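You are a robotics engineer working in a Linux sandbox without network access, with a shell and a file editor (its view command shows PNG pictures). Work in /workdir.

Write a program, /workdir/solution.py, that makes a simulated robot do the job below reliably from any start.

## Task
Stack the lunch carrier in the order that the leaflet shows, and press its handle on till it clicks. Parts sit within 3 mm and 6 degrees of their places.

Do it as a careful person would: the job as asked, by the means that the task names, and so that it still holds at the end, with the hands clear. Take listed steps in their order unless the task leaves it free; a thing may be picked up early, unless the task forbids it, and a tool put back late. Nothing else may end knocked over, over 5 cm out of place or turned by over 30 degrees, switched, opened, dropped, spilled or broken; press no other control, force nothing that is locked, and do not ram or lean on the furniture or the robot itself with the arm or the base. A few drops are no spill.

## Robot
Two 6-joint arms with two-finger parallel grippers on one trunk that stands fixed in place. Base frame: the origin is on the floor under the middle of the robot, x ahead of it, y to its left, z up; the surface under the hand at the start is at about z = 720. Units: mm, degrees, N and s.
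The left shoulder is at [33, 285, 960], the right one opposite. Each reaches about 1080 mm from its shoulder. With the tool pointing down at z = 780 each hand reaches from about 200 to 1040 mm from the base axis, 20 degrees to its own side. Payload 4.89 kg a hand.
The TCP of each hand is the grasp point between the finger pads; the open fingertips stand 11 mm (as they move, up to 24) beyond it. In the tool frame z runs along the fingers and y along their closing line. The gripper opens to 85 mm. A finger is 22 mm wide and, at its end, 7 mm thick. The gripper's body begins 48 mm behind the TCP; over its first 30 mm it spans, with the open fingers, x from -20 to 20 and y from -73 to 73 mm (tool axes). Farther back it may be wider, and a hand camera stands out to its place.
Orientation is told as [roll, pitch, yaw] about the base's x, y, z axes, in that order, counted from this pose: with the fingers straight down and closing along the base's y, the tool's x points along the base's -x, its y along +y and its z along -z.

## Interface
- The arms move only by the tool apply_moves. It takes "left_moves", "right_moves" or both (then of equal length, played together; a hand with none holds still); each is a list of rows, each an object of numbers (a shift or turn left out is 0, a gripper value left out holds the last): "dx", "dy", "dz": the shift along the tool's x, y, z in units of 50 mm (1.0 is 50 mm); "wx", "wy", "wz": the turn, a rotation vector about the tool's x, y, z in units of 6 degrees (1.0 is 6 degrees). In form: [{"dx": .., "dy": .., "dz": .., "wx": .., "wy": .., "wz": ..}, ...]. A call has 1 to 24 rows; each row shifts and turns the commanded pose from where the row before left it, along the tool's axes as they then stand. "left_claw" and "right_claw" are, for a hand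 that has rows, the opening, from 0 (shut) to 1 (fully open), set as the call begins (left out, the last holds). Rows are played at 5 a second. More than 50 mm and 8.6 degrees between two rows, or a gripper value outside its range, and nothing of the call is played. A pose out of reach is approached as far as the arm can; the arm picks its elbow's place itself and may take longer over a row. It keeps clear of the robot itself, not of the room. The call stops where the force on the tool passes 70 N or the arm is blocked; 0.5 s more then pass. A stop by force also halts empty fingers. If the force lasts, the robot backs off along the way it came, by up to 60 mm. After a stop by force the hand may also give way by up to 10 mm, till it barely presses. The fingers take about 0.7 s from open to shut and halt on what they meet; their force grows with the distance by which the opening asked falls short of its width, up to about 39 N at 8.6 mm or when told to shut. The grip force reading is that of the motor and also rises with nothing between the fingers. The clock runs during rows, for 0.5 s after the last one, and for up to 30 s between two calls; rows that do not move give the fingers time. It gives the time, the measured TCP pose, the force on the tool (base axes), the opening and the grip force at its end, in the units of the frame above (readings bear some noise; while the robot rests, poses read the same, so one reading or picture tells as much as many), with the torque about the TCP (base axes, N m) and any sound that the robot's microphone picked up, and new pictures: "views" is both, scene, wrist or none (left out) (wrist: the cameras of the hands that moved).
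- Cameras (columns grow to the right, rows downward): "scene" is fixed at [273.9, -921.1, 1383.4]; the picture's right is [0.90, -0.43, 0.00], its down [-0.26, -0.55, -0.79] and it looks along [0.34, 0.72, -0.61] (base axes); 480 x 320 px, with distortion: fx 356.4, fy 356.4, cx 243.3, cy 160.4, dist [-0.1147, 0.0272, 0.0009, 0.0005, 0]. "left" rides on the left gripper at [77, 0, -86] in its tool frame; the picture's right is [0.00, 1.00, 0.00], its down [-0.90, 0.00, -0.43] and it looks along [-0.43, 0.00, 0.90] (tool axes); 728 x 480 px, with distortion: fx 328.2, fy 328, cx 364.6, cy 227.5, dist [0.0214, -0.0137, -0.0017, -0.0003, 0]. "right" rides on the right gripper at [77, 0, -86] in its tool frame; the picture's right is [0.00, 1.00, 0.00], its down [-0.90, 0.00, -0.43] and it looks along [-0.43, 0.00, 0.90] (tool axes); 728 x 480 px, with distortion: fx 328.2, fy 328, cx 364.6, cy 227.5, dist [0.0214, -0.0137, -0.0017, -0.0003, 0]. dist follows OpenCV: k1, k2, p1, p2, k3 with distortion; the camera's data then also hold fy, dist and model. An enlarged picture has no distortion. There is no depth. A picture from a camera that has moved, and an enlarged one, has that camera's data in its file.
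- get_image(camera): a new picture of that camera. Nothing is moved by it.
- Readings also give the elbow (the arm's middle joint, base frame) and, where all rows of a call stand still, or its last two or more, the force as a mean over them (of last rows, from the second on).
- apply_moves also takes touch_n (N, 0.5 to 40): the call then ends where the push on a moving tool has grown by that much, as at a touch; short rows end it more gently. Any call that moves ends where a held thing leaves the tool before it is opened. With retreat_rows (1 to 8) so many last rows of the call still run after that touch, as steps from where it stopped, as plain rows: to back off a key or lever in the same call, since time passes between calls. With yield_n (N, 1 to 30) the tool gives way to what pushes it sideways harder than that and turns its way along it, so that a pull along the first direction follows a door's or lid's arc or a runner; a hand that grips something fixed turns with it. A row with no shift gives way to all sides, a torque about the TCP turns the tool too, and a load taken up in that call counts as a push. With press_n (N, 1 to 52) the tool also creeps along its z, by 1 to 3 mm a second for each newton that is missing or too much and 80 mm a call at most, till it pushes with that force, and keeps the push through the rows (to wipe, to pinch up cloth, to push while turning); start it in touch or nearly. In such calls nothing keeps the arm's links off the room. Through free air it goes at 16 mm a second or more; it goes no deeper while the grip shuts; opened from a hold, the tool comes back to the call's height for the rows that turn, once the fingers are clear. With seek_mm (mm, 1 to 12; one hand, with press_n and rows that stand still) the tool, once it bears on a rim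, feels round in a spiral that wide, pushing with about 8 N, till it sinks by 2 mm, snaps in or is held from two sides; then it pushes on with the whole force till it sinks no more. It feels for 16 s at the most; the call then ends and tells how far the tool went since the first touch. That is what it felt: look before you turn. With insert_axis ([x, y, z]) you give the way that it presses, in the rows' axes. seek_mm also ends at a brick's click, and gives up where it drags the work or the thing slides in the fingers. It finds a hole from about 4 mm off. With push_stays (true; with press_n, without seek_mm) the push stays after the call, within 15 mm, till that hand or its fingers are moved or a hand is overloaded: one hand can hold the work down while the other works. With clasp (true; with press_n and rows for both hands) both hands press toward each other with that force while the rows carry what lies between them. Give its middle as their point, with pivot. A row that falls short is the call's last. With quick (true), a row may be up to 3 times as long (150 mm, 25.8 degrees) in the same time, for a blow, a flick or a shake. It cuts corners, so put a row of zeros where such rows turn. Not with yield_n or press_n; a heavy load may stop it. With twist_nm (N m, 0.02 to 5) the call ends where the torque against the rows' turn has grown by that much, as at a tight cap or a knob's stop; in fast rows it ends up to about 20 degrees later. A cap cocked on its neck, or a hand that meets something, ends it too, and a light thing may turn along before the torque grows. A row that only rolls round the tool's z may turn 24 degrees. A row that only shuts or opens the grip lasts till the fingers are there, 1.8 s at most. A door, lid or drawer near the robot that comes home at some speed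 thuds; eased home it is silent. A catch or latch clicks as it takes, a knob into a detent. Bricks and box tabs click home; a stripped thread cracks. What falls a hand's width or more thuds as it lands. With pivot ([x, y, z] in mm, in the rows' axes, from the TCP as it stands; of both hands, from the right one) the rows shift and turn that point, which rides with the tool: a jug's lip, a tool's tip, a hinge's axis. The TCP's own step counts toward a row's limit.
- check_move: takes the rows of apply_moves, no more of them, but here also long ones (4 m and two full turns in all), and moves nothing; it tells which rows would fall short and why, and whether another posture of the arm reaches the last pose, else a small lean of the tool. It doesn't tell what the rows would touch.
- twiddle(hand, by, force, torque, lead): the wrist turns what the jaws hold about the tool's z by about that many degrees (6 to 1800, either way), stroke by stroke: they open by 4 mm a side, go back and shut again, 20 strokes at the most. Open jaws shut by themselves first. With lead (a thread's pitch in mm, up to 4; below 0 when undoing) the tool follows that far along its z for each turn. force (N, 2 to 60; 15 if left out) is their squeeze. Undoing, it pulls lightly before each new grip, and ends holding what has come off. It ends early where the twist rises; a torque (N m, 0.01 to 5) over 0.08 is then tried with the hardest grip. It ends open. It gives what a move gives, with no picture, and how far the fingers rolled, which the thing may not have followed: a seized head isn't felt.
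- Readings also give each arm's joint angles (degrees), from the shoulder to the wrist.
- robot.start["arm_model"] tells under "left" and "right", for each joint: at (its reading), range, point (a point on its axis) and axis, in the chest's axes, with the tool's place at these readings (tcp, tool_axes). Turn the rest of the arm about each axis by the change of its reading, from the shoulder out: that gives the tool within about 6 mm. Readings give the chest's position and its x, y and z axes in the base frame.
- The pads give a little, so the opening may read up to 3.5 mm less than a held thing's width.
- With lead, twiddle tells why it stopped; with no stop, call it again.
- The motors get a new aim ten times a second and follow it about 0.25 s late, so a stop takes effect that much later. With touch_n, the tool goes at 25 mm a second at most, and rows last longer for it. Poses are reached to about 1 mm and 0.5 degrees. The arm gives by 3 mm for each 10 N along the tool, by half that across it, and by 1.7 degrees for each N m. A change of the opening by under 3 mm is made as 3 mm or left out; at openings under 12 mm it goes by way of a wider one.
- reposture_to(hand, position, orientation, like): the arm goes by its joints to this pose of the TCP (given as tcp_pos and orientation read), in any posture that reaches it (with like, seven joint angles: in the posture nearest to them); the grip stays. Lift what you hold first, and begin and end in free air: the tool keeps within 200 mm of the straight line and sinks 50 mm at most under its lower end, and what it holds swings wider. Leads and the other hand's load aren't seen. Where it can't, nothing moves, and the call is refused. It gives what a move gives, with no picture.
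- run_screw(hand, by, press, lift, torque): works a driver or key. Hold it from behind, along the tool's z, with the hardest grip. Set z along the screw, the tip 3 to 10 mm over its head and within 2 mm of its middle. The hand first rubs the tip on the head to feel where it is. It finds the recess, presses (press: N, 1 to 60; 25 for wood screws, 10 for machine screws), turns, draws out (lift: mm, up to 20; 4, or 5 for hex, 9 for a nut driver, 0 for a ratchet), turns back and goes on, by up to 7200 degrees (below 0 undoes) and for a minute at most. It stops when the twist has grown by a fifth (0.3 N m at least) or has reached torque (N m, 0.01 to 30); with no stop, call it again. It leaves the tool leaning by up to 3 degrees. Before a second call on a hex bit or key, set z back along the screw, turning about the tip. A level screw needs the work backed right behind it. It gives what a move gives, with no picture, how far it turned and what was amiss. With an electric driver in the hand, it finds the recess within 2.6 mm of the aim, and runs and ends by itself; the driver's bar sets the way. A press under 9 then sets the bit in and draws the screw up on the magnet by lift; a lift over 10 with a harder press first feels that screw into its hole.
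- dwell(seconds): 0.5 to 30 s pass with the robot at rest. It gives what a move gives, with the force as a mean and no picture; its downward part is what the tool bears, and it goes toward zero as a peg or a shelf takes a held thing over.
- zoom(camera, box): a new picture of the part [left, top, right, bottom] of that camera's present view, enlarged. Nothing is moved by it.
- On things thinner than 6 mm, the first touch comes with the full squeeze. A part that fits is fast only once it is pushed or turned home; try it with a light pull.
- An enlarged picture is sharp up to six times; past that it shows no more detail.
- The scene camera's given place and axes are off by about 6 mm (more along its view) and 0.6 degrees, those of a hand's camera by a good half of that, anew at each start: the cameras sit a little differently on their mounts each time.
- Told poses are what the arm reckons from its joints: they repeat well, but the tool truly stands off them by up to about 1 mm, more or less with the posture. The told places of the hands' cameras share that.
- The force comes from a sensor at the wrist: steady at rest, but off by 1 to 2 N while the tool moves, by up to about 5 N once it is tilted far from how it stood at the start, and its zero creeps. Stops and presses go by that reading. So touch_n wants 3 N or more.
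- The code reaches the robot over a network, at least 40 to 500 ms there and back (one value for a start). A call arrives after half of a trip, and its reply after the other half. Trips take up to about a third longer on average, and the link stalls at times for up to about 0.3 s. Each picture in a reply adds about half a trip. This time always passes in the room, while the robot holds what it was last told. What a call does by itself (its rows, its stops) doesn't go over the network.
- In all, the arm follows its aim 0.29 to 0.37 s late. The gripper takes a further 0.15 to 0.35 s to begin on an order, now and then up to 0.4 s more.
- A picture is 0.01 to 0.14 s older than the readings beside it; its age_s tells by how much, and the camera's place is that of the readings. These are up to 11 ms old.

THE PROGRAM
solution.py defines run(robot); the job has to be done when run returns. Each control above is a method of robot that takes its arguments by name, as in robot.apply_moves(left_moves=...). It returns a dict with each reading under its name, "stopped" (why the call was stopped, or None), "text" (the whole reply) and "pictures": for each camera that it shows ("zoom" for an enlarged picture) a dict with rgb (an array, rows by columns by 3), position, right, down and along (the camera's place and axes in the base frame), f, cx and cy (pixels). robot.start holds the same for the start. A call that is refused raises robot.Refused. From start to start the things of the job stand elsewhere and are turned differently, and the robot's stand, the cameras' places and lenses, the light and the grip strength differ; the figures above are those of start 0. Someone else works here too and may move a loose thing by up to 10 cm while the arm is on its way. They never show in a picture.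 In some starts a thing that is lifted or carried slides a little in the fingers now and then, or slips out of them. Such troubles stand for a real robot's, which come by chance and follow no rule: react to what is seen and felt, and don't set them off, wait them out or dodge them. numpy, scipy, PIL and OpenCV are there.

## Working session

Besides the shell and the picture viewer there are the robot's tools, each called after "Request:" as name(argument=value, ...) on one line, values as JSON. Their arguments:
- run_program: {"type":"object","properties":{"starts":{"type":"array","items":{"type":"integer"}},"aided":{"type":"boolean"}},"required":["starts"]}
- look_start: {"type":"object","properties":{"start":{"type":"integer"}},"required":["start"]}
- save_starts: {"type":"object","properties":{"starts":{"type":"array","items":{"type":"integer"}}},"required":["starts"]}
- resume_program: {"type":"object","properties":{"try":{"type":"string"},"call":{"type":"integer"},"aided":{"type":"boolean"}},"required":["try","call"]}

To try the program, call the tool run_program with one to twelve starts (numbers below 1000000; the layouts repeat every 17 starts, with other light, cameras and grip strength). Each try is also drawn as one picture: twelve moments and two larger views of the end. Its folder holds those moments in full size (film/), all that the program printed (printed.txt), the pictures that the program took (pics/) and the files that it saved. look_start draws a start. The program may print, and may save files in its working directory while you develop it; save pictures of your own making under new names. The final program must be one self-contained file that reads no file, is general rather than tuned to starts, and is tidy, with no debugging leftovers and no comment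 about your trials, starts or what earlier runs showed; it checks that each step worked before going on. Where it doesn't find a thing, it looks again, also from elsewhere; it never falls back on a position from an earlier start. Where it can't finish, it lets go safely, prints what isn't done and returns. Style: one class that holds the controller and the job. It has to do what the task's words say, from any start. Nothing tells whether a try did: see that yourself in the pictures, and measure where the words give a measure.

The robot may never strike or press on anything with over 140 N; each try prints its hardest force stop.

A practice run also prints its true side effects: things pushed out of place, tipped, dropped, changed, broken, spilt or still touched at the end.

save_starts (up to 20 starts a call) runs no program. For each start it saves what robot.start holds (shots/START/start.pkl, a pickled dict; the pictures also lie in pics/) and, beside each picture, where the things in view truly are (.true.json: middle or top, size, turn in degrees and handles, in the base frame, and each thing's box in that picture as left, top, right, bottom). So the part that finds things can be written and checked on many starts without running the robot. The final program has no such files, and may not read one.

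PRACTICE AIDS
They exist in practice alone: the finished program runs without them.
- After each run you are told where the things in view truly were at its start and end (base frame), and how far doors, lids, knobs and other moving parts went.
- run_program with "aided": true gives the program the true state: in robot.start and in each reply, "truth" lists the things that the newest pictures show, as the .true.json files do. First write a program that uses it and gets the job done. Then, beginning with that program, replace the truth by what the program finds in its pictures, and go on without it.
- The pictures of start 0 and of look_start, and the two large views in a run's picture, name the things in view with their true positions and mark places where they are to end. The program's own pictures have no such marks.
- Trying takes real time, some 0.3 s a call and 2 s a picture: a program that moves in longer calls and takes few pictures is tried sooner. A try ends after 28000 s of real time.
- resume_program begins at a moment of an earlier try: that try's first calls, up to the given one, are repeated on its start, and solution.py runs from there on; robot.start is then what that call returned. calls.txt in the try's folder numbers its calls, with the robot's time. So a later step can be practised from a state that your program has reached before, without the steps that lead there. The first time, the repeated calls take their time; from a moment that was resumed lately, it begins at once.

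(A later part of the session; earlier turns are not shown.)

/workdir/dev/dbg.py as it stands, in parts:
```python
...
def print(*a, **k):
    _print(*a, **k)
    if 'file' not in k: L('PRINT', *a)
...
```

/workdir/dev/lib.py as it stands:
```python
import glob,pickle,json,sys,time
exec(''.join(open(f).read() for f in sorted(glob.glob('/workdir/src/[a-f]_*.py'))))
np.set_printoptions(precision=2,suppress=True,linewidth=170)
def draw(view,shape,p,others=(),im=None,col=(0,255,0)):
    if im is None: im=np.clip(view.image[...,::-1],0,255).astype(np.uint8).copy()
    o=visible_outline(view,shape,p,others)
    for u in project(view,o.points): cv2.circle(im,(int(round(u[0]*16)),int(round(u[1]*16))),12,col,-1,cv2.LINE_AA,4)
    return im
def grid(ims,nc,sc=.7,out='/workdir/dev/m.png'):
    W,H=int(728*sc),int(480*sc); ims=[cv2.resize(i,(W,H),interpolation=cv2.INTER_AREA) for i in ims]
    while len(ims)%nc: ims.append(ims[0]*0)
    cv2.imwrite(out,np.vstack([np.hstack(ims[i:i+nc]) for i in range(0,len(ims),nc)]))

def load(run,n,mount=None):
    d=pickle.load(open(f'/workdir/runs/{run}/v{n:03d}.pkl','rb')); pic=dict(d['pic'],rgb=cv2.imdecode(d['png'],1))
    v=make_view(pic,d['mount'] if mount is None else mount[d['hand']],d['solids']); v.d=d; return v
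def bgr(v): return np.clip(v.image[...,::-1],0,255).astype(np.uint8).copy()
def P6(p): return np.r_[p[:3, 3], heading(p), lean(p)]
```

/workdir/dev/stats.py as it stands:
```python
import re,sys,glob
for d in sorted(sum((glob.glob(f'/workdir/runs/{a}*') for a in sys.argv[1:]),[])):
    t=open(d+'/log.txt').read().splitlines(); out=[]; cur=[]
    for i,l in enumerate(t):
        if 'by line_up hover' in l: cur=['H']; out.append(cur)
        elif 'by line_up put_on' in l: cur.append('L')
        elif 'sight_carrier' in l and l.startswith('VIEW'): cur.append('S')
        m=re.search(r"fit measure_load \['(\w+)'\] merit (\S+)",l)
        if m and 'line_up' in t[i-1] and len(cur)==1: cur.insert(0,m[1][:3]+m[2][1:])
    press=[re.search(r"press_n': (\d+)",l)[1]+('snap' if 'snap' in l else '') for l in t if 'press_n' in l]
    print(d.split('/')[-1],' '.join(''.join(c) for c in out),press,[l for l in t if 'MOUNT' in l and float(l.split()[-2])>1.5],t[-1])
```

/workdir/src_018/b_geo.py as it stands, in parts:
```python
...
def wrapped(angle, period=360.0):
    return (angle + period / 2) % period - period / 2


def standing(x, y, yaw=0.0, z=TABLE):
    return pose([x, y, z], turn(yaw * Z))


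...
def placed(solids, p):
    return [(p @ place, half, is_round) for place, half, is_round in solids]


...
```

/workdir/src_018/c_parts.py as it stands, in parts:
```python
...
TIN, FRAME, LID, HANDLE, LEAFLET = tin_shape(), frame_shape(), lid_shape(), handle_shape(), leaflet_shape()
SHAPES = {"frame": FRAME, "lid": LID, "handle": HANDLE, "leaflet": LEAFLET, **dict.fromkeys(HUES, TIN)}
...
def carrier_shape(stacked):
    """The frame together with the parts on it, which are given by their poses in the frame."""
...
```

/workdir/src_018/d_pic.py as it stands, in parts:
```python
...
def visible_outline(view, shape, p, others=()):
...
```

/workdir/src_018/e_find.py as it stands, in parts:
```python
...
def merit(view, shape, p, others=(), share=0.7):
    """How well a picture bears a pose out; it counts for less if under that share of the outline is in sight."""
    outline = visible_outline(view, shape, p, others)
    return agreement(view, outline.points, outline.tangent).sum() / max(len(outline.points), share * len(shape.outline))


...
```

```bash
cd /workdir && awk '/put_on\/hover\/travel/{n=NR} {a[NR]=$0} END{for(i=1;i<=NR;i++) if(i>NR-135) print a[i]}' runs/018_start38/log.txt | cut -c1-215
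```

```text
  t=390.0 r feel_towards/<genexpr>/line n=10 [658.3, -144.7, 930.7] [0.2, 1.5, 12.9] err 0.3 0.14 F [-0.1, -0.2, -0.6] w 23.6 {'touch_n': 4}  
VIEW 53 right t=390.0 by line_up put_on
    fit measure_load ['lid'] merit 0.92 d [ 0.04 -0.02 -0.03  0.09  0.04  0.02] at [ 657.68 -145.63  889.05  -16.96    0.24]
    fit measure_carrier carrier merit 0.77 d [-0.1   0.5   0.17 -0.    0.    0.36] at [ 657.92 -145.43  720.17   13.41    0.  ]
  t=392.3 r put_on/line_up/settle n=2 [658.4, -144.7, 930.8] [0.2, 1.5, 12.9] err 0.5 0.45 F [-0.1, -0.2, -0.6] w 23.6   
  t=394.9 r feel_towards/<genexpr>/line n=8 [657.9, -144.1, 919.5] [0.2, 1.5, 12.9] err 0.6 0.34 F [-0.4, 0.0, -0.6] w 23.6 {'touch_n': 3.5}  
  t=397.5 r feel_towards/<genexpr>/line n=12 [657.9, -144.1, 912.9] [0.2, 1.2, 12.9] err 7.7 0.30 F [-0.6, -0.5, 0.7] w 23.6 {'touch_n': 4} stopped in row 9 (right hand): the force on the tool changed by as much as 
  t=399.8 r put_on/release/set_fingers n=3 [657.9, -144.1, 912.9] [0.2, 1.2, 12.9] err 0.0 0.00 F [-0.4, -0.3, 0.5] w 46.4 {'right_claw': 0.5411764705882353}  
  t=402.2 r put_on/rise/line n=7 [657.2, -144.1, 1010.9] [0.2, 1.2, 12.9] err 0.7 0.00 F [0.1, 0.1, -0.4] w 46.4   
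  t=404.3 r is_seated/go_to_see/travel n=5 [672.5, -138.2, 1070.0] [0.0, 8.2, 24.7] err 0.6 0.20 F [-0.8, 0.0, -0.3] w 46.4   
VIEW 54 right t=404.3 by is_seated install
    fit is_seated ['lid'] merit 0.95 d [-0.28  0.18 -1.28 -0.68  0.15 -0.  ] at [ 657.7  -145.24  869.22   13.41    0.69]
  t=407.0 r find/go_to_see/travel n=5 [652.6, -146.6, 1022.5] [0.0, 8.2, 24.7] err 0.7 0.20 F [-0.2, 0.3, 0.2] w 46.4   
VIEW 55 right t=407.0 by find install
    fit confirm carrier merit 0.87 d [-0.    0.24 -0.51 -0.01 -0.05 -0.19] at [ 657.98 -145.18  719.49   13.22    0.05]
    fit take_stock ['handle'] merit 0.56 d [-2.6   1.28  0.32 -0.   -0.01  0.03] at [846.24 -65.44 720.32 157.1    0.01]
  t=410.3 r find/go_to_see/travel n=7 [786.5, -93.2, 1014.4] [-0.1, -4.9, 24.6] err 0.8 0.49 F [-0.3, -0.7, -0.2] w 46.4   
VIEW 56 right t=410.3 by find fetch
    fit confirm ['handle'] merit 0.62 d [ 0.45  1.46 -0.89  0.01 -0.01 -0.01] at [849.28 -65.26 719.11 157.06   0.02]
  t=413.9 r take/approach/travel n=9 [848.9, -64.8, 840.1] [-0.3, -0.1, -22.7] err 0.6 0.41 F [-0.1, 0.0, -0.2] w 40.4 {'right_claw': 0.47058823529411764}  
VIEW 57 right t=413.9 by look_at approach
    fit confirm ['handle'] merit 0.00 d [ 0.42  0.51  0.41  0.01  0.02 -0.92] at [849.7  -64.74 720.41 156.14   0.02]
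PRINT Trouble: the handle is no longer where it was.
  t=416.7 r install/clear_hands/line n=6 [849.1, -65.0, 889.8] [-0.3, -0.1, -22.7] err 0.3 0.31 F [0.2, -0.2, -0.9] w 40.4   
  t=420.5 r find/go_to_see/travel n=13 [652.6, -147.1, 1021.9] [0.0, 8.1, 24.5] err 0.4 0.20 F [-0.2, 0.0, -0.5] w 40.4   
VIEW 58 right t=420.5 by find install
    fit confirm carrier merit 0.86 d [-0.07 -0.13 -0.37 -0.02 -0.01  0.01] at [ 657.91 -145.31  719.63   13.23    0.02]
    fit take_stock ['handle'] merit 0.09 d [-2.75 -0.78  0.76 -0.01 -0.02 -3.5 ] at [846.54 -66.03 720.76 153.55   0.02]
  IDENT handle [862.35 -13.37 719.73 156.53   0.03] 0.68 ([863.0, -11.0, 745.0], -23.0, 0)
  cpu 0.3
  t=424.3 r find/go_to_see/travel n=7 [741.2, -74.1, 987.8] [0.0, -20.1, 27.0] err 0.6 0.16 F [0.9, -0.8, -0.4] w 40.4   
VIEW 59 right t=424.3 by find fetch
    fit confirm ['handle'] merit 0.61 d [ 1.15  0.59 -0.64  0.02 -0.    0.01] at [863.5  -12.78 719.36 156.54   0.02]
  t=428.1 r take/approach/travel n=10 [863.7, -12.7, 839.7] [-0.1, 0.1, -23.4] err 0.6 0.17 F [0.2, -0.5, -0.1] w 40.4 {'right_claw': 0.47058823529411764}  
VIEW 60 right t=428.1 by look_at approach
    fit confirm ['handle'] merit 0.82 d [-0.68  0.39 -0.55  0.01  0.02  0.22] at [862.82 -12.39 719.45 156.76   0.02]
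  t=432.2 r feel_towards/<genexpr>/line n=12 [862.1, -12.3, 795.7] [-0.1, 0.1, -23.4] err 0.7 0.22 F [0.2, -0.4, 0.1] w 40.4 {'touch_n': 4}  
VIEW 61 right t=432.2 by look_at approach
    fit confirm ['handle'] merit 0.79 d [ 0.57  0.02 -0.31  0.04  0.01 -0.05] at [863.39 -12.37 719.69 156.72   0.04]
  t=435.4 r feel_towards/<genexpr>/line n=7 [862.9, -12.7, 770.5] [-0.1, 0.1, -23.4] err 0.7 0.18 F [-0.2, -0.4, 0.4] w 40.4 {'touch_n': 4}  
VIEW 62 right t=435.4 by look_at approach
    fit confirm ['handle'] merit 0.88 d [-0.07 -0.06 -0.16  0.1  -0.01  0.01] at [863.32 -12.42 719.84 156.72   0.1 ]
  t=438.3 r take/grasp/set_fingers n=3 [863.0, -12.6, 770.7] [-0.1, 0.1, -23.4] err 0.3 0.14 F [-0.2, -0.2, 0.3] w 18.8 {'right_claw': 0.0}  
  t=440.1 r take/rise/line n=4 [863.1, -12.4, 820.6] [-0.1, 0.1, -23.4] err 0.2 0.10 F [0.2, -0.3, -1.0] w 18.8   
  t=448.5 r put_on/hover/travel n=30 [657.9, -146.3, 986.3] [-0.1, 0.2, 13.2] err 0.9 0.19 F [0.1, 0.5, -0.5] w 18.8   
VIEW 63 right t=448.5 by line_up hover
    fit measure_load ['handle'] merit 0.72 d [-0.68 -0.24 -0.09  1.48  0.7  -0.12] at [ 657.55 -145.86  935.85 -166.81    1.69]
    fit measure_carrier carrier merit 0.82 d [-1.2   0.83  0.95 -0.   -0.   -0.04] at [ 656.71 -144.48  720.95   13.18    0.  ]
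  t=452.1 r hover/line_up/settle n=2 [657.4, -143.9, 986.3] [-2.0, -0.4, 13.2] err 1.3 0.24 F [0.0, -0.2, -0.7] w 18.8   
  t=454.5 r install/put_on/settle n=7 [669.6, -197.8, 988.6] [-2.0, -0.4, 13.2] err 1.0 0.18 F [0.0, 0.6, -0.8] w 18.8   
VIEW 64 right t=454.5 by line_up put_on
    fit measure_load ['handle'] merit 0.63 d [ 0.14 -0.29  0.03 -0.29 -0.28 -0.11] at [ 669.84 -199.28  937.9  -166.98    0.66]
    fit measure_carrier carrier merit 0.83 d [ 1.01 -0.53  0.94  0.   -0.    0.99] at [ 657.72 -145.    720.94   14.17    0.  ]
  t=459.2 r put_on/line_up/settle n=7 [657.2, -144.1, 986.6] [-1.3, -0.2, 14.1] err 0.7 0.27 F [0.1, -0.4, -0.9] w 18.8   
  t=460.8 r feel_towards/<genexpr>/line n=3 [657.6, -144.0, 977.6] [-1.3, -0.2, 14.1] err 0.5 0.20 F [-0.4, 0.1, 0.2] w 18.8 {'touch_n': 4}  
  t=463.8 r feel_towards/<genexpr>/line n=10 [657.5, -144.3, 962.3] [-1.3, -0.2, 14.1] err 0.5 0.15 F [-0.3, -0.2, -0.1] w 18.8 {'touch_n': 3.5}  
  t=466.7 r feel_towards/<genexpr>/line n=12 [658.0, -144.7, 956.3] [-1.5, -0.1, 14.5] err 7.3 0.35 F [0.1, -0.2, 0.9] w 18.8 {'touch_n': 4} stopped in row 9 (right hand): the force on the tool changed by as much as
  t=468.7 r put_on/release/set_fingers n=3 [658.0, -144.7, 956.4] [-1.4, -0.1, 14.5] err 0.1 0.10 F [0.2, 0.1, 0.0] w 40.0 {'right_claw': 0.47058823529411764}  
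  t=470.5 r put_on/rise/line n=4 [657.8, -144.7, 1010.8] [-1.4, -0.1, 14.5] err 0.2 0.08 F [-0.2, 0.0, -0.8] w 40.0   
  t=472.9 r is_seated/go_to_see/travel n=6 [671.6, -138.2, 1104.2] [0.1, 8.0, 24.8] err 1.3 0.13 F [-0.6, 0.2, -0.3] w 40.0   
VIEW 65 right t=472.9 by is_seated install
    fit is_seated ['handle'] merit 0.70 d [-0.33  0.39  2.42  2.46 -0.22  0.22] at [ 657.41 -144.61  906.42   14.38    2.47]
    fit is_seated carrier merit 0.77 d [-1.38  0.62  4.47  0.04 -0.01 -2.13] at [ 656.37 -144.38  724.47   12.04    0.04]
  t=477.6 r is_seated/go_to_see/travel n=9 [672.3, -149.5, 1108.2] [-0.1, 8.0, -20.4] err 0.2 0.20 F [-0.3, 0.4, -0.6] w 40.0   
VIEW 66 right t=477.6 by is_seated install
    fit is_seated ['handle'] merit 0.71 d [ 1.56 -3.51  2.13 -2.29 -1.24  2.34] at [ 657.93 -147.89  906.13   14.39    2.6 ]
    fit is_seated carrier merit 0.65 d [-0.25  0.56  3.69  0.01 -0.02 -1.14] at [ 656.12 -143.81  723.69   10.9     0.02]
PRINT Trouble: the handle does not sit in its place.
  t=482.2 r is_seated/go_to_see/travel n=9 [670.9, -136.0, 1106.8] [0.1, 8.0, 24.8] err 0.6 0.12 F [-0.4, -0.1, 0.0] w 40.0   
VIEW 67 right t=482.2 by is_seated install
    fit is_seated ['handle'] merit 0.68 d [ 1.55 -0.67  1.93  2.36 -0.08  3.41] at [ 657.67 -144.49  905.93   14.3     2.36]
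    fit is_seated carrier merit 0.75 d [ 0.5  -0.41  4.51  0.03 -0.01  1.34] at [ 656.62 -144.22  724.51   12.24    0.03]
  t=487.0 r is_seated/go_to_see/travel n=9 [672.4, -149.7, 1107.6] [-0.1, 8.0, -20.3] err 0.6 0.13 F [-0.6, 0.7, 0.2] w 40.0   
VIEW 68 right t=487.0 by is_seated install
    fit is_seated ['handle'] merit 0.70 d [ 1.13 -3.71  2.26 -2.39 -1.08  2.08] at [ 657.75 -147.93  906.26   14.33    2.62]
    fit is_seated carrier merit 0.66 d [-0.5   0.48  3.88  0.01 -0.02 -1.17] at [ 656.12 -143.74  723.88   11.06    0.02]
  t=491.6 r find/go_to_see/travel n=9 [650.8, -145.6, 1026.9] [-0.2, 7.9, 24.7] err 0.4 0.26 F [-0.3, 0.1, 0.0] w 40.0   
VIEW 69 right t=491.6 by find install
    fit confirm carrier merit 0.59 d [ 0.15 -0.47  3.96  0.06  0.01 20.56] at [ 656.27 -144.21  723.96   31.62    0.06]
    fit take_stock ['handle'] merit 0.75 d [ 0.88  0.43 -1.69  0.01 -0.    0.23] at [ 658.63 -147.51  904.57   14.55    2.61]
  t=496.3 r find/go_to_see/travel n=8 [595.5, -174.8, 1200.8] [0.2, -5.2, 24.7] err 0.3 0.32 F [0.5, -0.1, -0.6] w 40.0   
VIEW 70 right t=496.3 by find fetch
    fit confirm ['handle'] merit 0.58 d [-1.41 -0.95  0.97  0.01 -0.03  0.09] at [ 656.33 -148.88  907.23   14.41    2.62]
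  t=499.6 r take/approach/travel n=8 [655.4, -147.4, 1027.6] [-2.3, -0.5, 14.2] err 0.8 0.34 F [-0.1, 0.2, 0.1] w 40.0 {'right_claw': 0.47058823529411764}  
VIEW 71 right t=499.6 by look_at approach
    fit confirm ['handle'] merit 0.76 d [ 2.26  1.37 -2.22  0.08  0.11 -0.16] at [ 658.59 -147.51  905.01   14.26    2.5 ]
  t=503.6 r feel_towards/<genexpr>/line n=12 [658.0, -146.2, 981.2] [-2.3, -0.5, 14.2] err 0.9 0.18 F [0.1, 0.0, 0.4] w 40.0 {'touch_n': 4}  
VIEW 72 right t=503.6 by look_at approach
    fit confirm ['handle'] merit 0.76 d [ 0.09  0.19  0.2   0.05  0.08 -0.02] at [ 658.68 -147.32  905.21   14.23    2.42]
  t=506.8 r feel_towards/<genexpr>/line n=7 [658.4, -145.3, 956.7] [-2.3, -0.4, 14.2] err 0.9 0.10 F [-0.3, -0.2, 0.4] w 40.0 {'touch_n': 4}  
VIEW 73 right t=506.8 by look_at approach
    fit confirm ['handle'] merit 0.76 d [ 0.2  -0.11  0.13  0.1   0.08  0.11] at [ 658.88 -147.43  905.34   14.34    2.3 ]
  t=509.8 r take/grasp/set_fingers n=3 [658.3, -145.0, 957.0] [-2.7, -0.2, 14.2] err 0.9 0.38 F [-0.5, 1.1, 0.8] w 18.8 {'right_claw': 0.0}  
  t=511.6 r take/rise/line n=4 [657.9, -145.4, 1006.4] [-2.7, -0.2, 14.2] err 0.2 0.28 F [0.0, -0.2, -1.4] w 18.8   
  t=514.1 r put_on/hover/travel n=7 [656.7, -143.3, 987.5] [-0.5, 0.1, 31.5] err 0.6 0.08 F [0.0, -0.4, -0.5] w 18.8   
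VIEW 74 right t=514.1 by line_up hover
    fit measure_load ['handle'] merit 0.80 d [-0.9   0.94 -0.    1.99  1.81 -0.27] at [ 655.5  -142.74  935.96   31.31    2.61]
    fit measure_carrier carrier merit 0.85 d [ 0.12 -0.5   0.82 -0.   -0.   -0.02] at [ 656.39 -144.71  720.82   31.6     0.  ]
  t=517.6 r hover/line_up/settle n=2 [656.1, -143.2, 988.4] [-3.0, -0.2, 32.0] err 0.8 0.32 F [0.4, -0.1, -0.9] w 18.8   
  t=520.0 r install/put_on/settle n=7 [626.8, -96.8, 984.5] [-3.0, -0.2, 32.0] err 0.5 0.24 F [0.1, -0.4, -0.7] w 18.8   
VIEW 75 right t=520.0 by line_up put_on
    fit measure_load ['handle'] merit 0.80 d [-0.2   0.27  0.16  0.54  0.25 -0.11] at [627.15 -97.64 932.94  31.7    0.68]
    fit measure_carrier carrier merit 0.57 d [ 1.35 -0.09  0.68 -0.   -0.   -0.06] at [ 657.74 -144.8   720.68   31.54    0.  ]
  t=524.6 r put_on/line_up/settle n=7 [656.9, -143.8, 987.3] [-3.6, -0.2, 32.0] err 0.6 0.24 F [-0.2, 0.2, -0.5] w 18.8   
  t=526.2 r feel_towards/<genexpr>/line n=3 [656.8, -143.6, 977.5] [-3.6, -0.2, 32.0] err 0.2 0.18 F [0.1, -0.3, -0.4] w 18.8 {'touch_n': 4}  
  t=529.2 r feel_towards/<genexpr>/line n=10 [657.5, -143.8, 963.5] [-3.6, -0.1, 32.1] err 1.0 0.27 F [0.1, -0.6, 0.2] w 18.8 {'touch_n': 3.5}  
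  t=531.8 r feel_towards/<genexpr>/line n=12 [656.9, -143.3, 957.1] [-3.5, -0.2, 32.0] err 8.2 0.14 F [0.3, -0.9, 1.2] w 18.8 {'touch_n': 4} stopped in row 8 (right hand): the force on the tool changed by as much as
  t=533.8 r put_on/release/set_fingers n=3 [656.8, -143.3, 957.1] [-3.5, -0.2, 32.0] err 0.1 0.00 F [-0.1, -0.3, 0.1] w 40.0 {'right_claw': 0.47058823529411764}  
  t=535.7 r put_on/rise/line n=4 [656.5, -143.5, 1010.7] [-3.5, -0.3, 32.0] err 0.5 0.10 F [0.1, -0.8, -0.8] w 40.0   
  t=538.0 r is_seated/go_to_see/travel n=6 [671.2, -137.2, 1104.4] [-0.2, 7.7, 24.6] err 0.9 0.37 F [-0.5, -0.1, -0.6] w 40.0   
VIEW 76 right t=538.0 by is_seated install
    fit is_seated ['handle'] merit 0.65 d [ 0.02 -0.6   2.07  0.07 -0.66  0.65] at [ 657.22 -145.74  906.07   32.18    0.67]
  t=541.0 r press_home/approach/travel n=6 [656.3, -144.9, 1024.7] [0.0, -0.2, 31.4] err 0.9 0.24 F [0.5, -0.1, 0.1] w 40.0 {'right_claw': 0.47058823529411764}  
VIEW 77 right t=541.0 by look_at approach
    fit confirm ['handle'] merit 0.80 d [-0.02 -0.2   1.08 -0.01  0.01  0.49] at [ 657.18 -145.33  905.08   32.03    0.02]
  t=544.4 r feel_towards/<genexpr>/line n=9 [657.0, -144.9, 990.2] [0.0, -0.1, 31.9] err 0.9 0.17 F [0.4, -0.1, 0.4] w 40.0 {'touch_n': 4}  
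VIEW 78 right t=544.4 by look_at approach
    fit confirm ['handle'] merit 0.78 d [ 0.06 -0.13 -0.03 -0.05  0.02 -0.16] at [ 657.24 -145.46  905.05   31.86    0.07]
  t=547.3 r install/press_home/set_fingers n=3 [657.1, -145.0, 990.4] [0.0, -0.1, 31.9] err 0.4 0.13 F [0.2, -0.2, 0.4] w 0.0 {'right_claw': 0.0}  
  t=550.4 r feel_towards/<genexpr>/line n=14 [657.2, -145.3, 979.0] [0.0, -0.1, 31.9] err 9.0 0.17 F [-0.2, 0.2, 1.1] w 0.0 {'touch_n': 4} stopped in row 11 (right hand): the force on the tool changed by as much as 
  t=552.9 r attempt/install/press_home n=8 [657.1, -145.4, 977.5] [-0.2, -0.3, 31.9] err 1.5 0.28 F [0.8, -0.9, 16.6] w 0.0 {'press_n': 15}  snap
  t=554.4 r press_home/rise/line n=2 [656.9, -145.4, 985.7] [0.0, -0.1, 31.9] err 8.9 0.07 F [0.0, -0.4, -0.1] w 0.0   
  t=555.8 r install/press_home/settle n=2 [657.0, -145.4, 991.4] [-0.4, 0.2, 31.9] err 0.5 0.39 F [-0.1, -0.1, -0.5] w 0.0   
  t=558.0 r install/press_home/set_fingers n=3 [657.0, -145.4, 991.4] [-0.3, 0.2, 31.9] err 0.4 0.20 F [-0.1, 0.1, -0.5] w 40.0 {'right_claw': 0.47058823529411764}  
VIEW 79 right t=558.0 by press_home install
    fit confirm ['handle'] merit 0.75 d [ 0.18 -0.04 -1.06 -0.04 -0.    0.06] at [ 657.42 -145.5   904.     31.92    0.1 ]
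  t=561.8 r feel_towards/<genexpr>/line n=10 [657.1, -145.4, 955.1] [-0.3, 0.2, 31.9] err 0.4 0.26 F [-0.1, -0.1, 0.1] w 40.0 {'touch_n': 4}  
  t=564.1 r press_home/grasp/set_fingers n=3 [657.0, -145.3, 955.3] [0.0, 0.6, 31.9] err 0.5 0.51 F [-0.9, 0.7, 0.2] w 18.8 {'right_claw': 0.0}  
  t=565.8 r feel_towards/<genexpr>/line n=7 [657.0, -145.3, 955.3] [0.0, 0.6, 31.9] err 6.6 0.53 F [-0.6, 0.2, 0.0] w 18.8 {'touch_n': 4.5} stopped in row 4 (right hand): the force on the tool changed by as much as 
  t=567.2 r install/press_home/settle n=2 [657.1, -145.5, 955.3] [0.0, 0.4, 31.9] err 0.5 0.33 F [-2.8, 0.2, 0.4] w 18.8   
  t=569.2 r press_home/release/set_fingers n=3 [657.9, -145.7, 955.5] [0.0, -0.3, 31.9] err 0.8 0.46 F [-0.2, -0.2, -0.2] w 40.4 {'right_claw': 0.47058823529411764}  
  t=571.2 r press_home/rise/line n=5 [656.8, -145.6, 1024.9] [0.0, -0.3, 31.9] err 0.7 0.35 F [0.1, -0.2, -0.7] w 40.4   
PRINT Done: red, blue, yellow, lid, handle are stacked, and the handle holds.
  t=575.1 r attempt/park/travel n=14 [428.0, -519.4, 1058.5] [0.1, -0.2, 0.0] err 2.6 0.22 F [0.2, 0.4, -0.1] w 40.0   
CPU total 81.835268171
```

View /workdir/runs/018_start38/film.png

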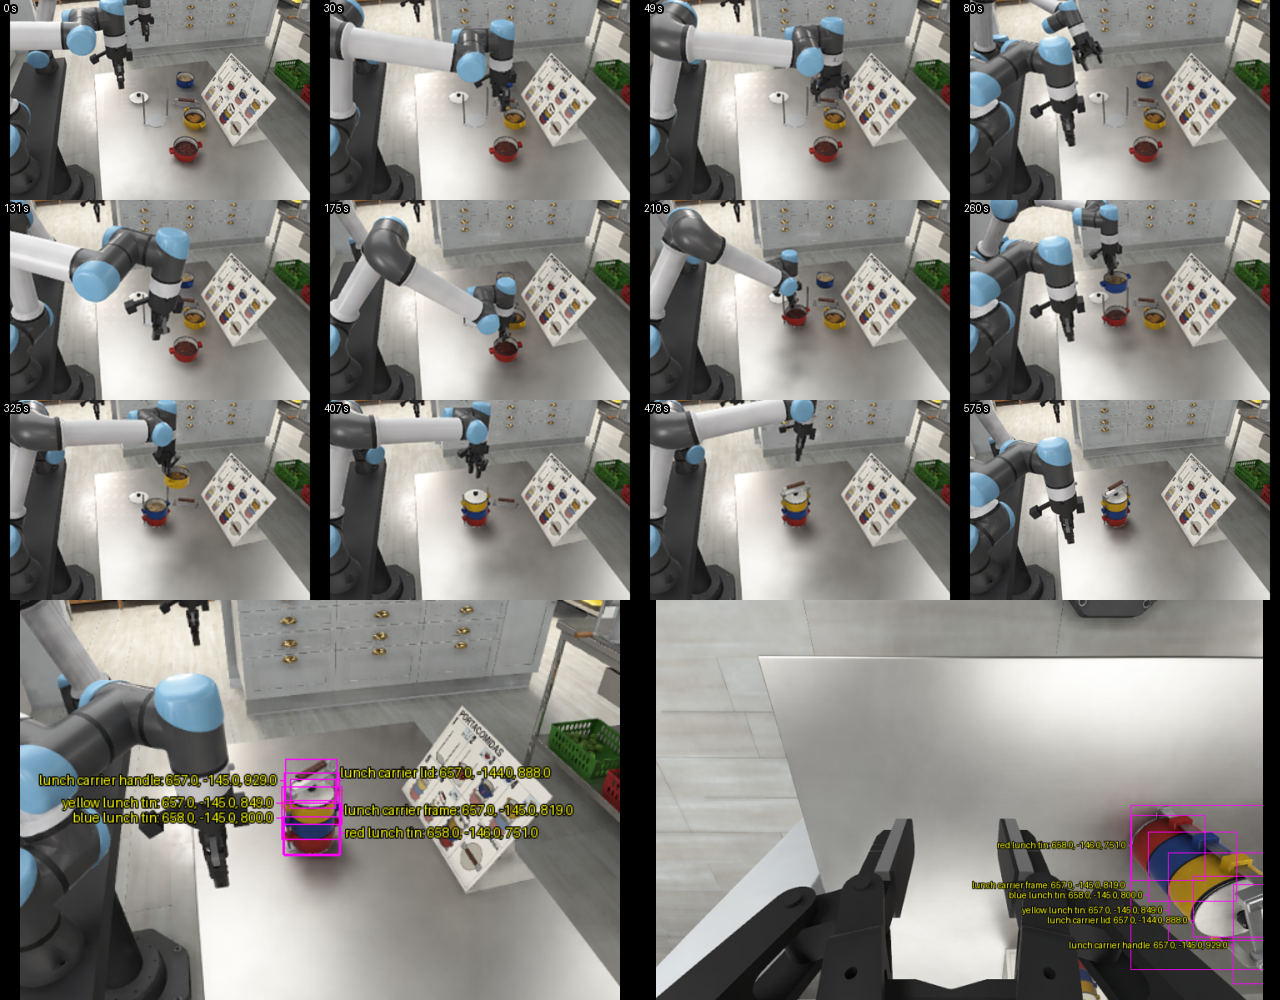

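```bash
cd /workdir && cat > dev/q17.py <<'EOF'
exec(open('/workdir/dev/lib.py').read())
import re
from multiprocessing import Pool
def ends_of(shape): return Record(outline=shape.outline[np.abs(shape.outline[:,0])>55],solids=shape.solids)
def one(run):
    L=open(f'/workdir/runs/{run}/log.txt').read(); out=[]
    for m in re.finditer(r'VIEW (\d+) (\w+) t=\S+ by (\w+) (\w+)\n((?:    .*\n)*)',L):
        n,who=int(m[1]),m[3]+'/'+m[4]
        for f in re.finditer(r"fit (confirm|measure_carrier|line_up) (carrier|\['frame'\]|\['red'\]) merit (\S+) d \[.*?\] at \[(.*?)\]",m[5]):
            v=load(run,n); d=v.d; at=np.array(f[4].split(),float); p=standing(at[0],at[1],at[3],at[2])
            tin='red' in f[2]; shape=TIN if tin else carrier_shape(d['stacked'])
            held=d['load'][d['hand']]
            if held: v.solids=v.solids+placed(SHAPES[held[0]].solids,d['tool']@held[1])
            others=[s for k,q in d['things'].items() if k!='frame' and not(held and k==held[0]) and not(tin and np.linalg.norm(q[:2,3]-p[:2,3])<30) for s in placed(SHAPES[k].solids,q)]
            T=[t for t in d['truth'] or [] if ('tin' if tin else 'frame') in t['name'] and np.hypot(*(np.array(t['centre'][:2])-at[:2]))<8]
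            if not T or float(f[3])<0.4: continue
            e=ends_of(shape); err=wrapped(at[3]-T[0]['yaw'],180)
            nv=len(visible_outline(v,e,p,others).points)/len(e.outline)
            wrong=[merit(v,e,p@standing(0,0,y,0),others,0.15) for y in np.r_[-90:-9:1.5,10:90:1.5]]
            out.append((run,n,who,'tin' if tin else 'c%d'%len(d['stacked']),float(f[3]),err,nv,merit(v,e,p,others,0.15),max(wrong),np.median(wrong)))
    return out
runs=[d.split('/')[-1] for d in sorted(glob.glob('/workdir/runs/018_*')+glob.glob('/workdir/runs/015_*'))]
res=sum(Pool(2).map(one,runs),[]); pickle.dump(res,open('/tmp/q17.pkl','wb'))
for k in sorted({(r[3],r[2]) for r in res}):
    a=np.array([r[4:] for r in res if (r[3],r[2])==k and abs(r[5])<5])
    if len(a): print(k,len(a),'merit',np.quantile(a[:,0],[0,.5]),'vis',np.quantile(a[:,2],[0,.5]),'right',np.quantile(a[:,3],[0,.05,.5]),'wrong max',np.quantile(a[:,4],[.5,.95,1]),'yaw err max %.1f'%np.abs(a[:,1]).max())
for r in res:
    if abs(r[5])>=3: print(r[:4],np.array(r[4:]))
EOF
time python3 dev/q17.py; python3 dev/stats.py 018
```

```text
('c0', 'find/install') 32 merit [0.55 0.73] vis [0.56 1.69] right [0.45 0.46 0.71] wrong max [0.35 0.44 0.46] yaw err max 1.2
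('c0', 'line_up/hover') 27 merit [0.5  0.65] vis [0.49 0.56] right [0.35 0.39 0.65] wrong max [0.56 0.71 0.72] yaw err max 1.2
('c0', 'line_up/put_on') 24 merit [0.44 0.68] vis [0.36 0.57] right [0.34 0.41 0.69] wrong max [0.55 0.76 0.78] yaw err max 1.4
('c0', 'look_at/sight_carrier') 4 merit [0.87 0.91] vis [1.41 1.76] right [0.76 0.77 0.83] wrong max [0.37 0.44 0.44] yaw err max 0.4
('c1', 'find/install') 33 merit [0.75 0.84] vis [0.75 1.48] right [0.57 0.6  0.69] wrong max [0.22 0.34 0.4 ] yaw err max 1.1
('c1', 'line_up/hover') 24 merit [0.72 0.8 ] vis [0.63 0.69] right [0.51 0.56 0.74] wrong max [0.41 0.52 0.54] yaw err max 0.8
('c1', 'line_up/put_on') 24 merit [0.73 0.8 ] vis [0.51 0.67] right [0.61 0.63 0.72] wrong max [0.4  0.55 0.57] yaw err max 0.9
('c2', 'find/install') 26 merit [0.77 0.81] vis [0.62 1.37] right [0.5  0.54 0.6 ] wrong max [0.2  0.37 0.4 ] yaw err max 0.9
('c2', 'line_up/hover') 24 merit [0.64 0.76] vis [0.75 0.8 ] right [0.41 0.41 0.63] wrong max [0.37 0.44 0.46] yaw err max 1.1
('c2', 'line_up/put_on') 25 merit [0.55 0.72] vis [0.61 0.67] right [0.25 0.37 0.62] wrong max [0.29 0.4  0.46] yaw err max 1.7
('c3', 'find/install') 28 merit [0.72 0.83] vis [0.69 1.23] right [0.48 0.53 0.69] wrong max [0.23 0.35 0.39] yaw err max 1.0
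('c3', 'line_up/hover') 24 merit [0.68 0.76] vis [0.26 0.6 ] right [0.4  0.44 0.64] wrong max [0.34 0.45 0.46] yaw err max 1.2
('c3', 'line_up/put_on') 25 merit [0.62 0.71] vis [0.76 0.99] right [0.44 0.51 0.61] wrong max [0.25 0.32 0.35] yaw err max 1.1
('c4', 'find/install') 45 merit [0.74 0.82] vis [0.65 1.03] right [0.49 0.52 0.64] wrong max [0.22 0.35 0.43] yaw err max 1.3
('c4', 'line_up/hover') 24 merit [0.69 0.82] vis [0.  0.1] right [0.   0.05 0.56] wrong max [0.4  0.68 0.73] yaw err max 1.3
('c4', 'line_up/put_on') 41 merit [0.76 0.84] vis [0.85 0.99] right [0.5  0.55 0.69] wrong max [0.24 0.31 0.35] yaw err max 1.5
('tin', 'find/fetch') 91 merit [0.86 0.91] vis [1.24 1.68] right [0.69 0.73 0.83] wrong max [0.15 0.2  0.21] yaw err max 0.7
('tin', 'look_at/approach') 286 merit [0.71 0.92] vis [0.78 1.  ] right [0.58 0.74 0.84] wrong max [0.19 0.26 0.34] yaw err max 0.6
('018_start38', 69, 'find/install', 'c4') [ 0.59 17.62  1.02  0.21  0.84  0.02]
('018_start38', 74, 'line_up/hover', 'c4') [ 0.85 17.6   0.1   0.67  0.34  0.02]
('018_start38', 75, 'line_up/put_on', 'c4') [ 0.57 17.54  0.97  0.06  0.62  0.05]
018_start37 red.83HL red.85HL red.85HL lid.88HL han.78HL ['15', '30snap'] [] CPU total 62.001640522
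018_start38 red.86HL red.89HL red.83HL lid.92HL han.72HL han.80HL ['15snap'] [] CPU total 81.835268171
018_start39 red.87HL red.87HL red.86HL lid.90HL han.78HL ['15snap'] [] CPU total 72.53609432
018_start40 red.86HL red.86HL red.89HL lid.88HL han.76HL ['15', '30snap'] [] CPU total 68.17132294
018_start41 red.84HL red.87HL red.86HLL lid.88HL han.69HL ['15snap'] [] CPU total 71.898932244
018_start42 red.88HL red.90HL red.89HL lid.89HL han.73HL ['15', '30snap'] [] CPU total 59.816776664
018_start43 red.84HL red.84HL red.84HL lid.93HL han.77HLL ['15snap'] [] CPU total 73.19861265
018_start44 red.85HL red.86HL red.84HL lid.87HL han.78HL ['15snap'] [] CPU total 79.315433672
018_start45 red.86HL red.87HL red.85HL lid.88HL han.74HL ['15', '30snap'] [] CPU total 59.385758626
018_start46 red.87HS red.88HL red.91HL red.86HL lid.87HL han.71HL ['15', '30snap'] [] CPU total 79.269558846
018_start47 red.91HS red.91HL red.87HL red.86HL lid.93HL han.70HL ['15', '30snap'] [] CPU total 64.108698282
018_start48 red.88HL red.87HL red.83HL lid.92HL han.71HLLLLLL ['15snap'] [] CPU total 83.145745742
real	1m54.447s
user	3m26.499s
sys	0m2.753s
```

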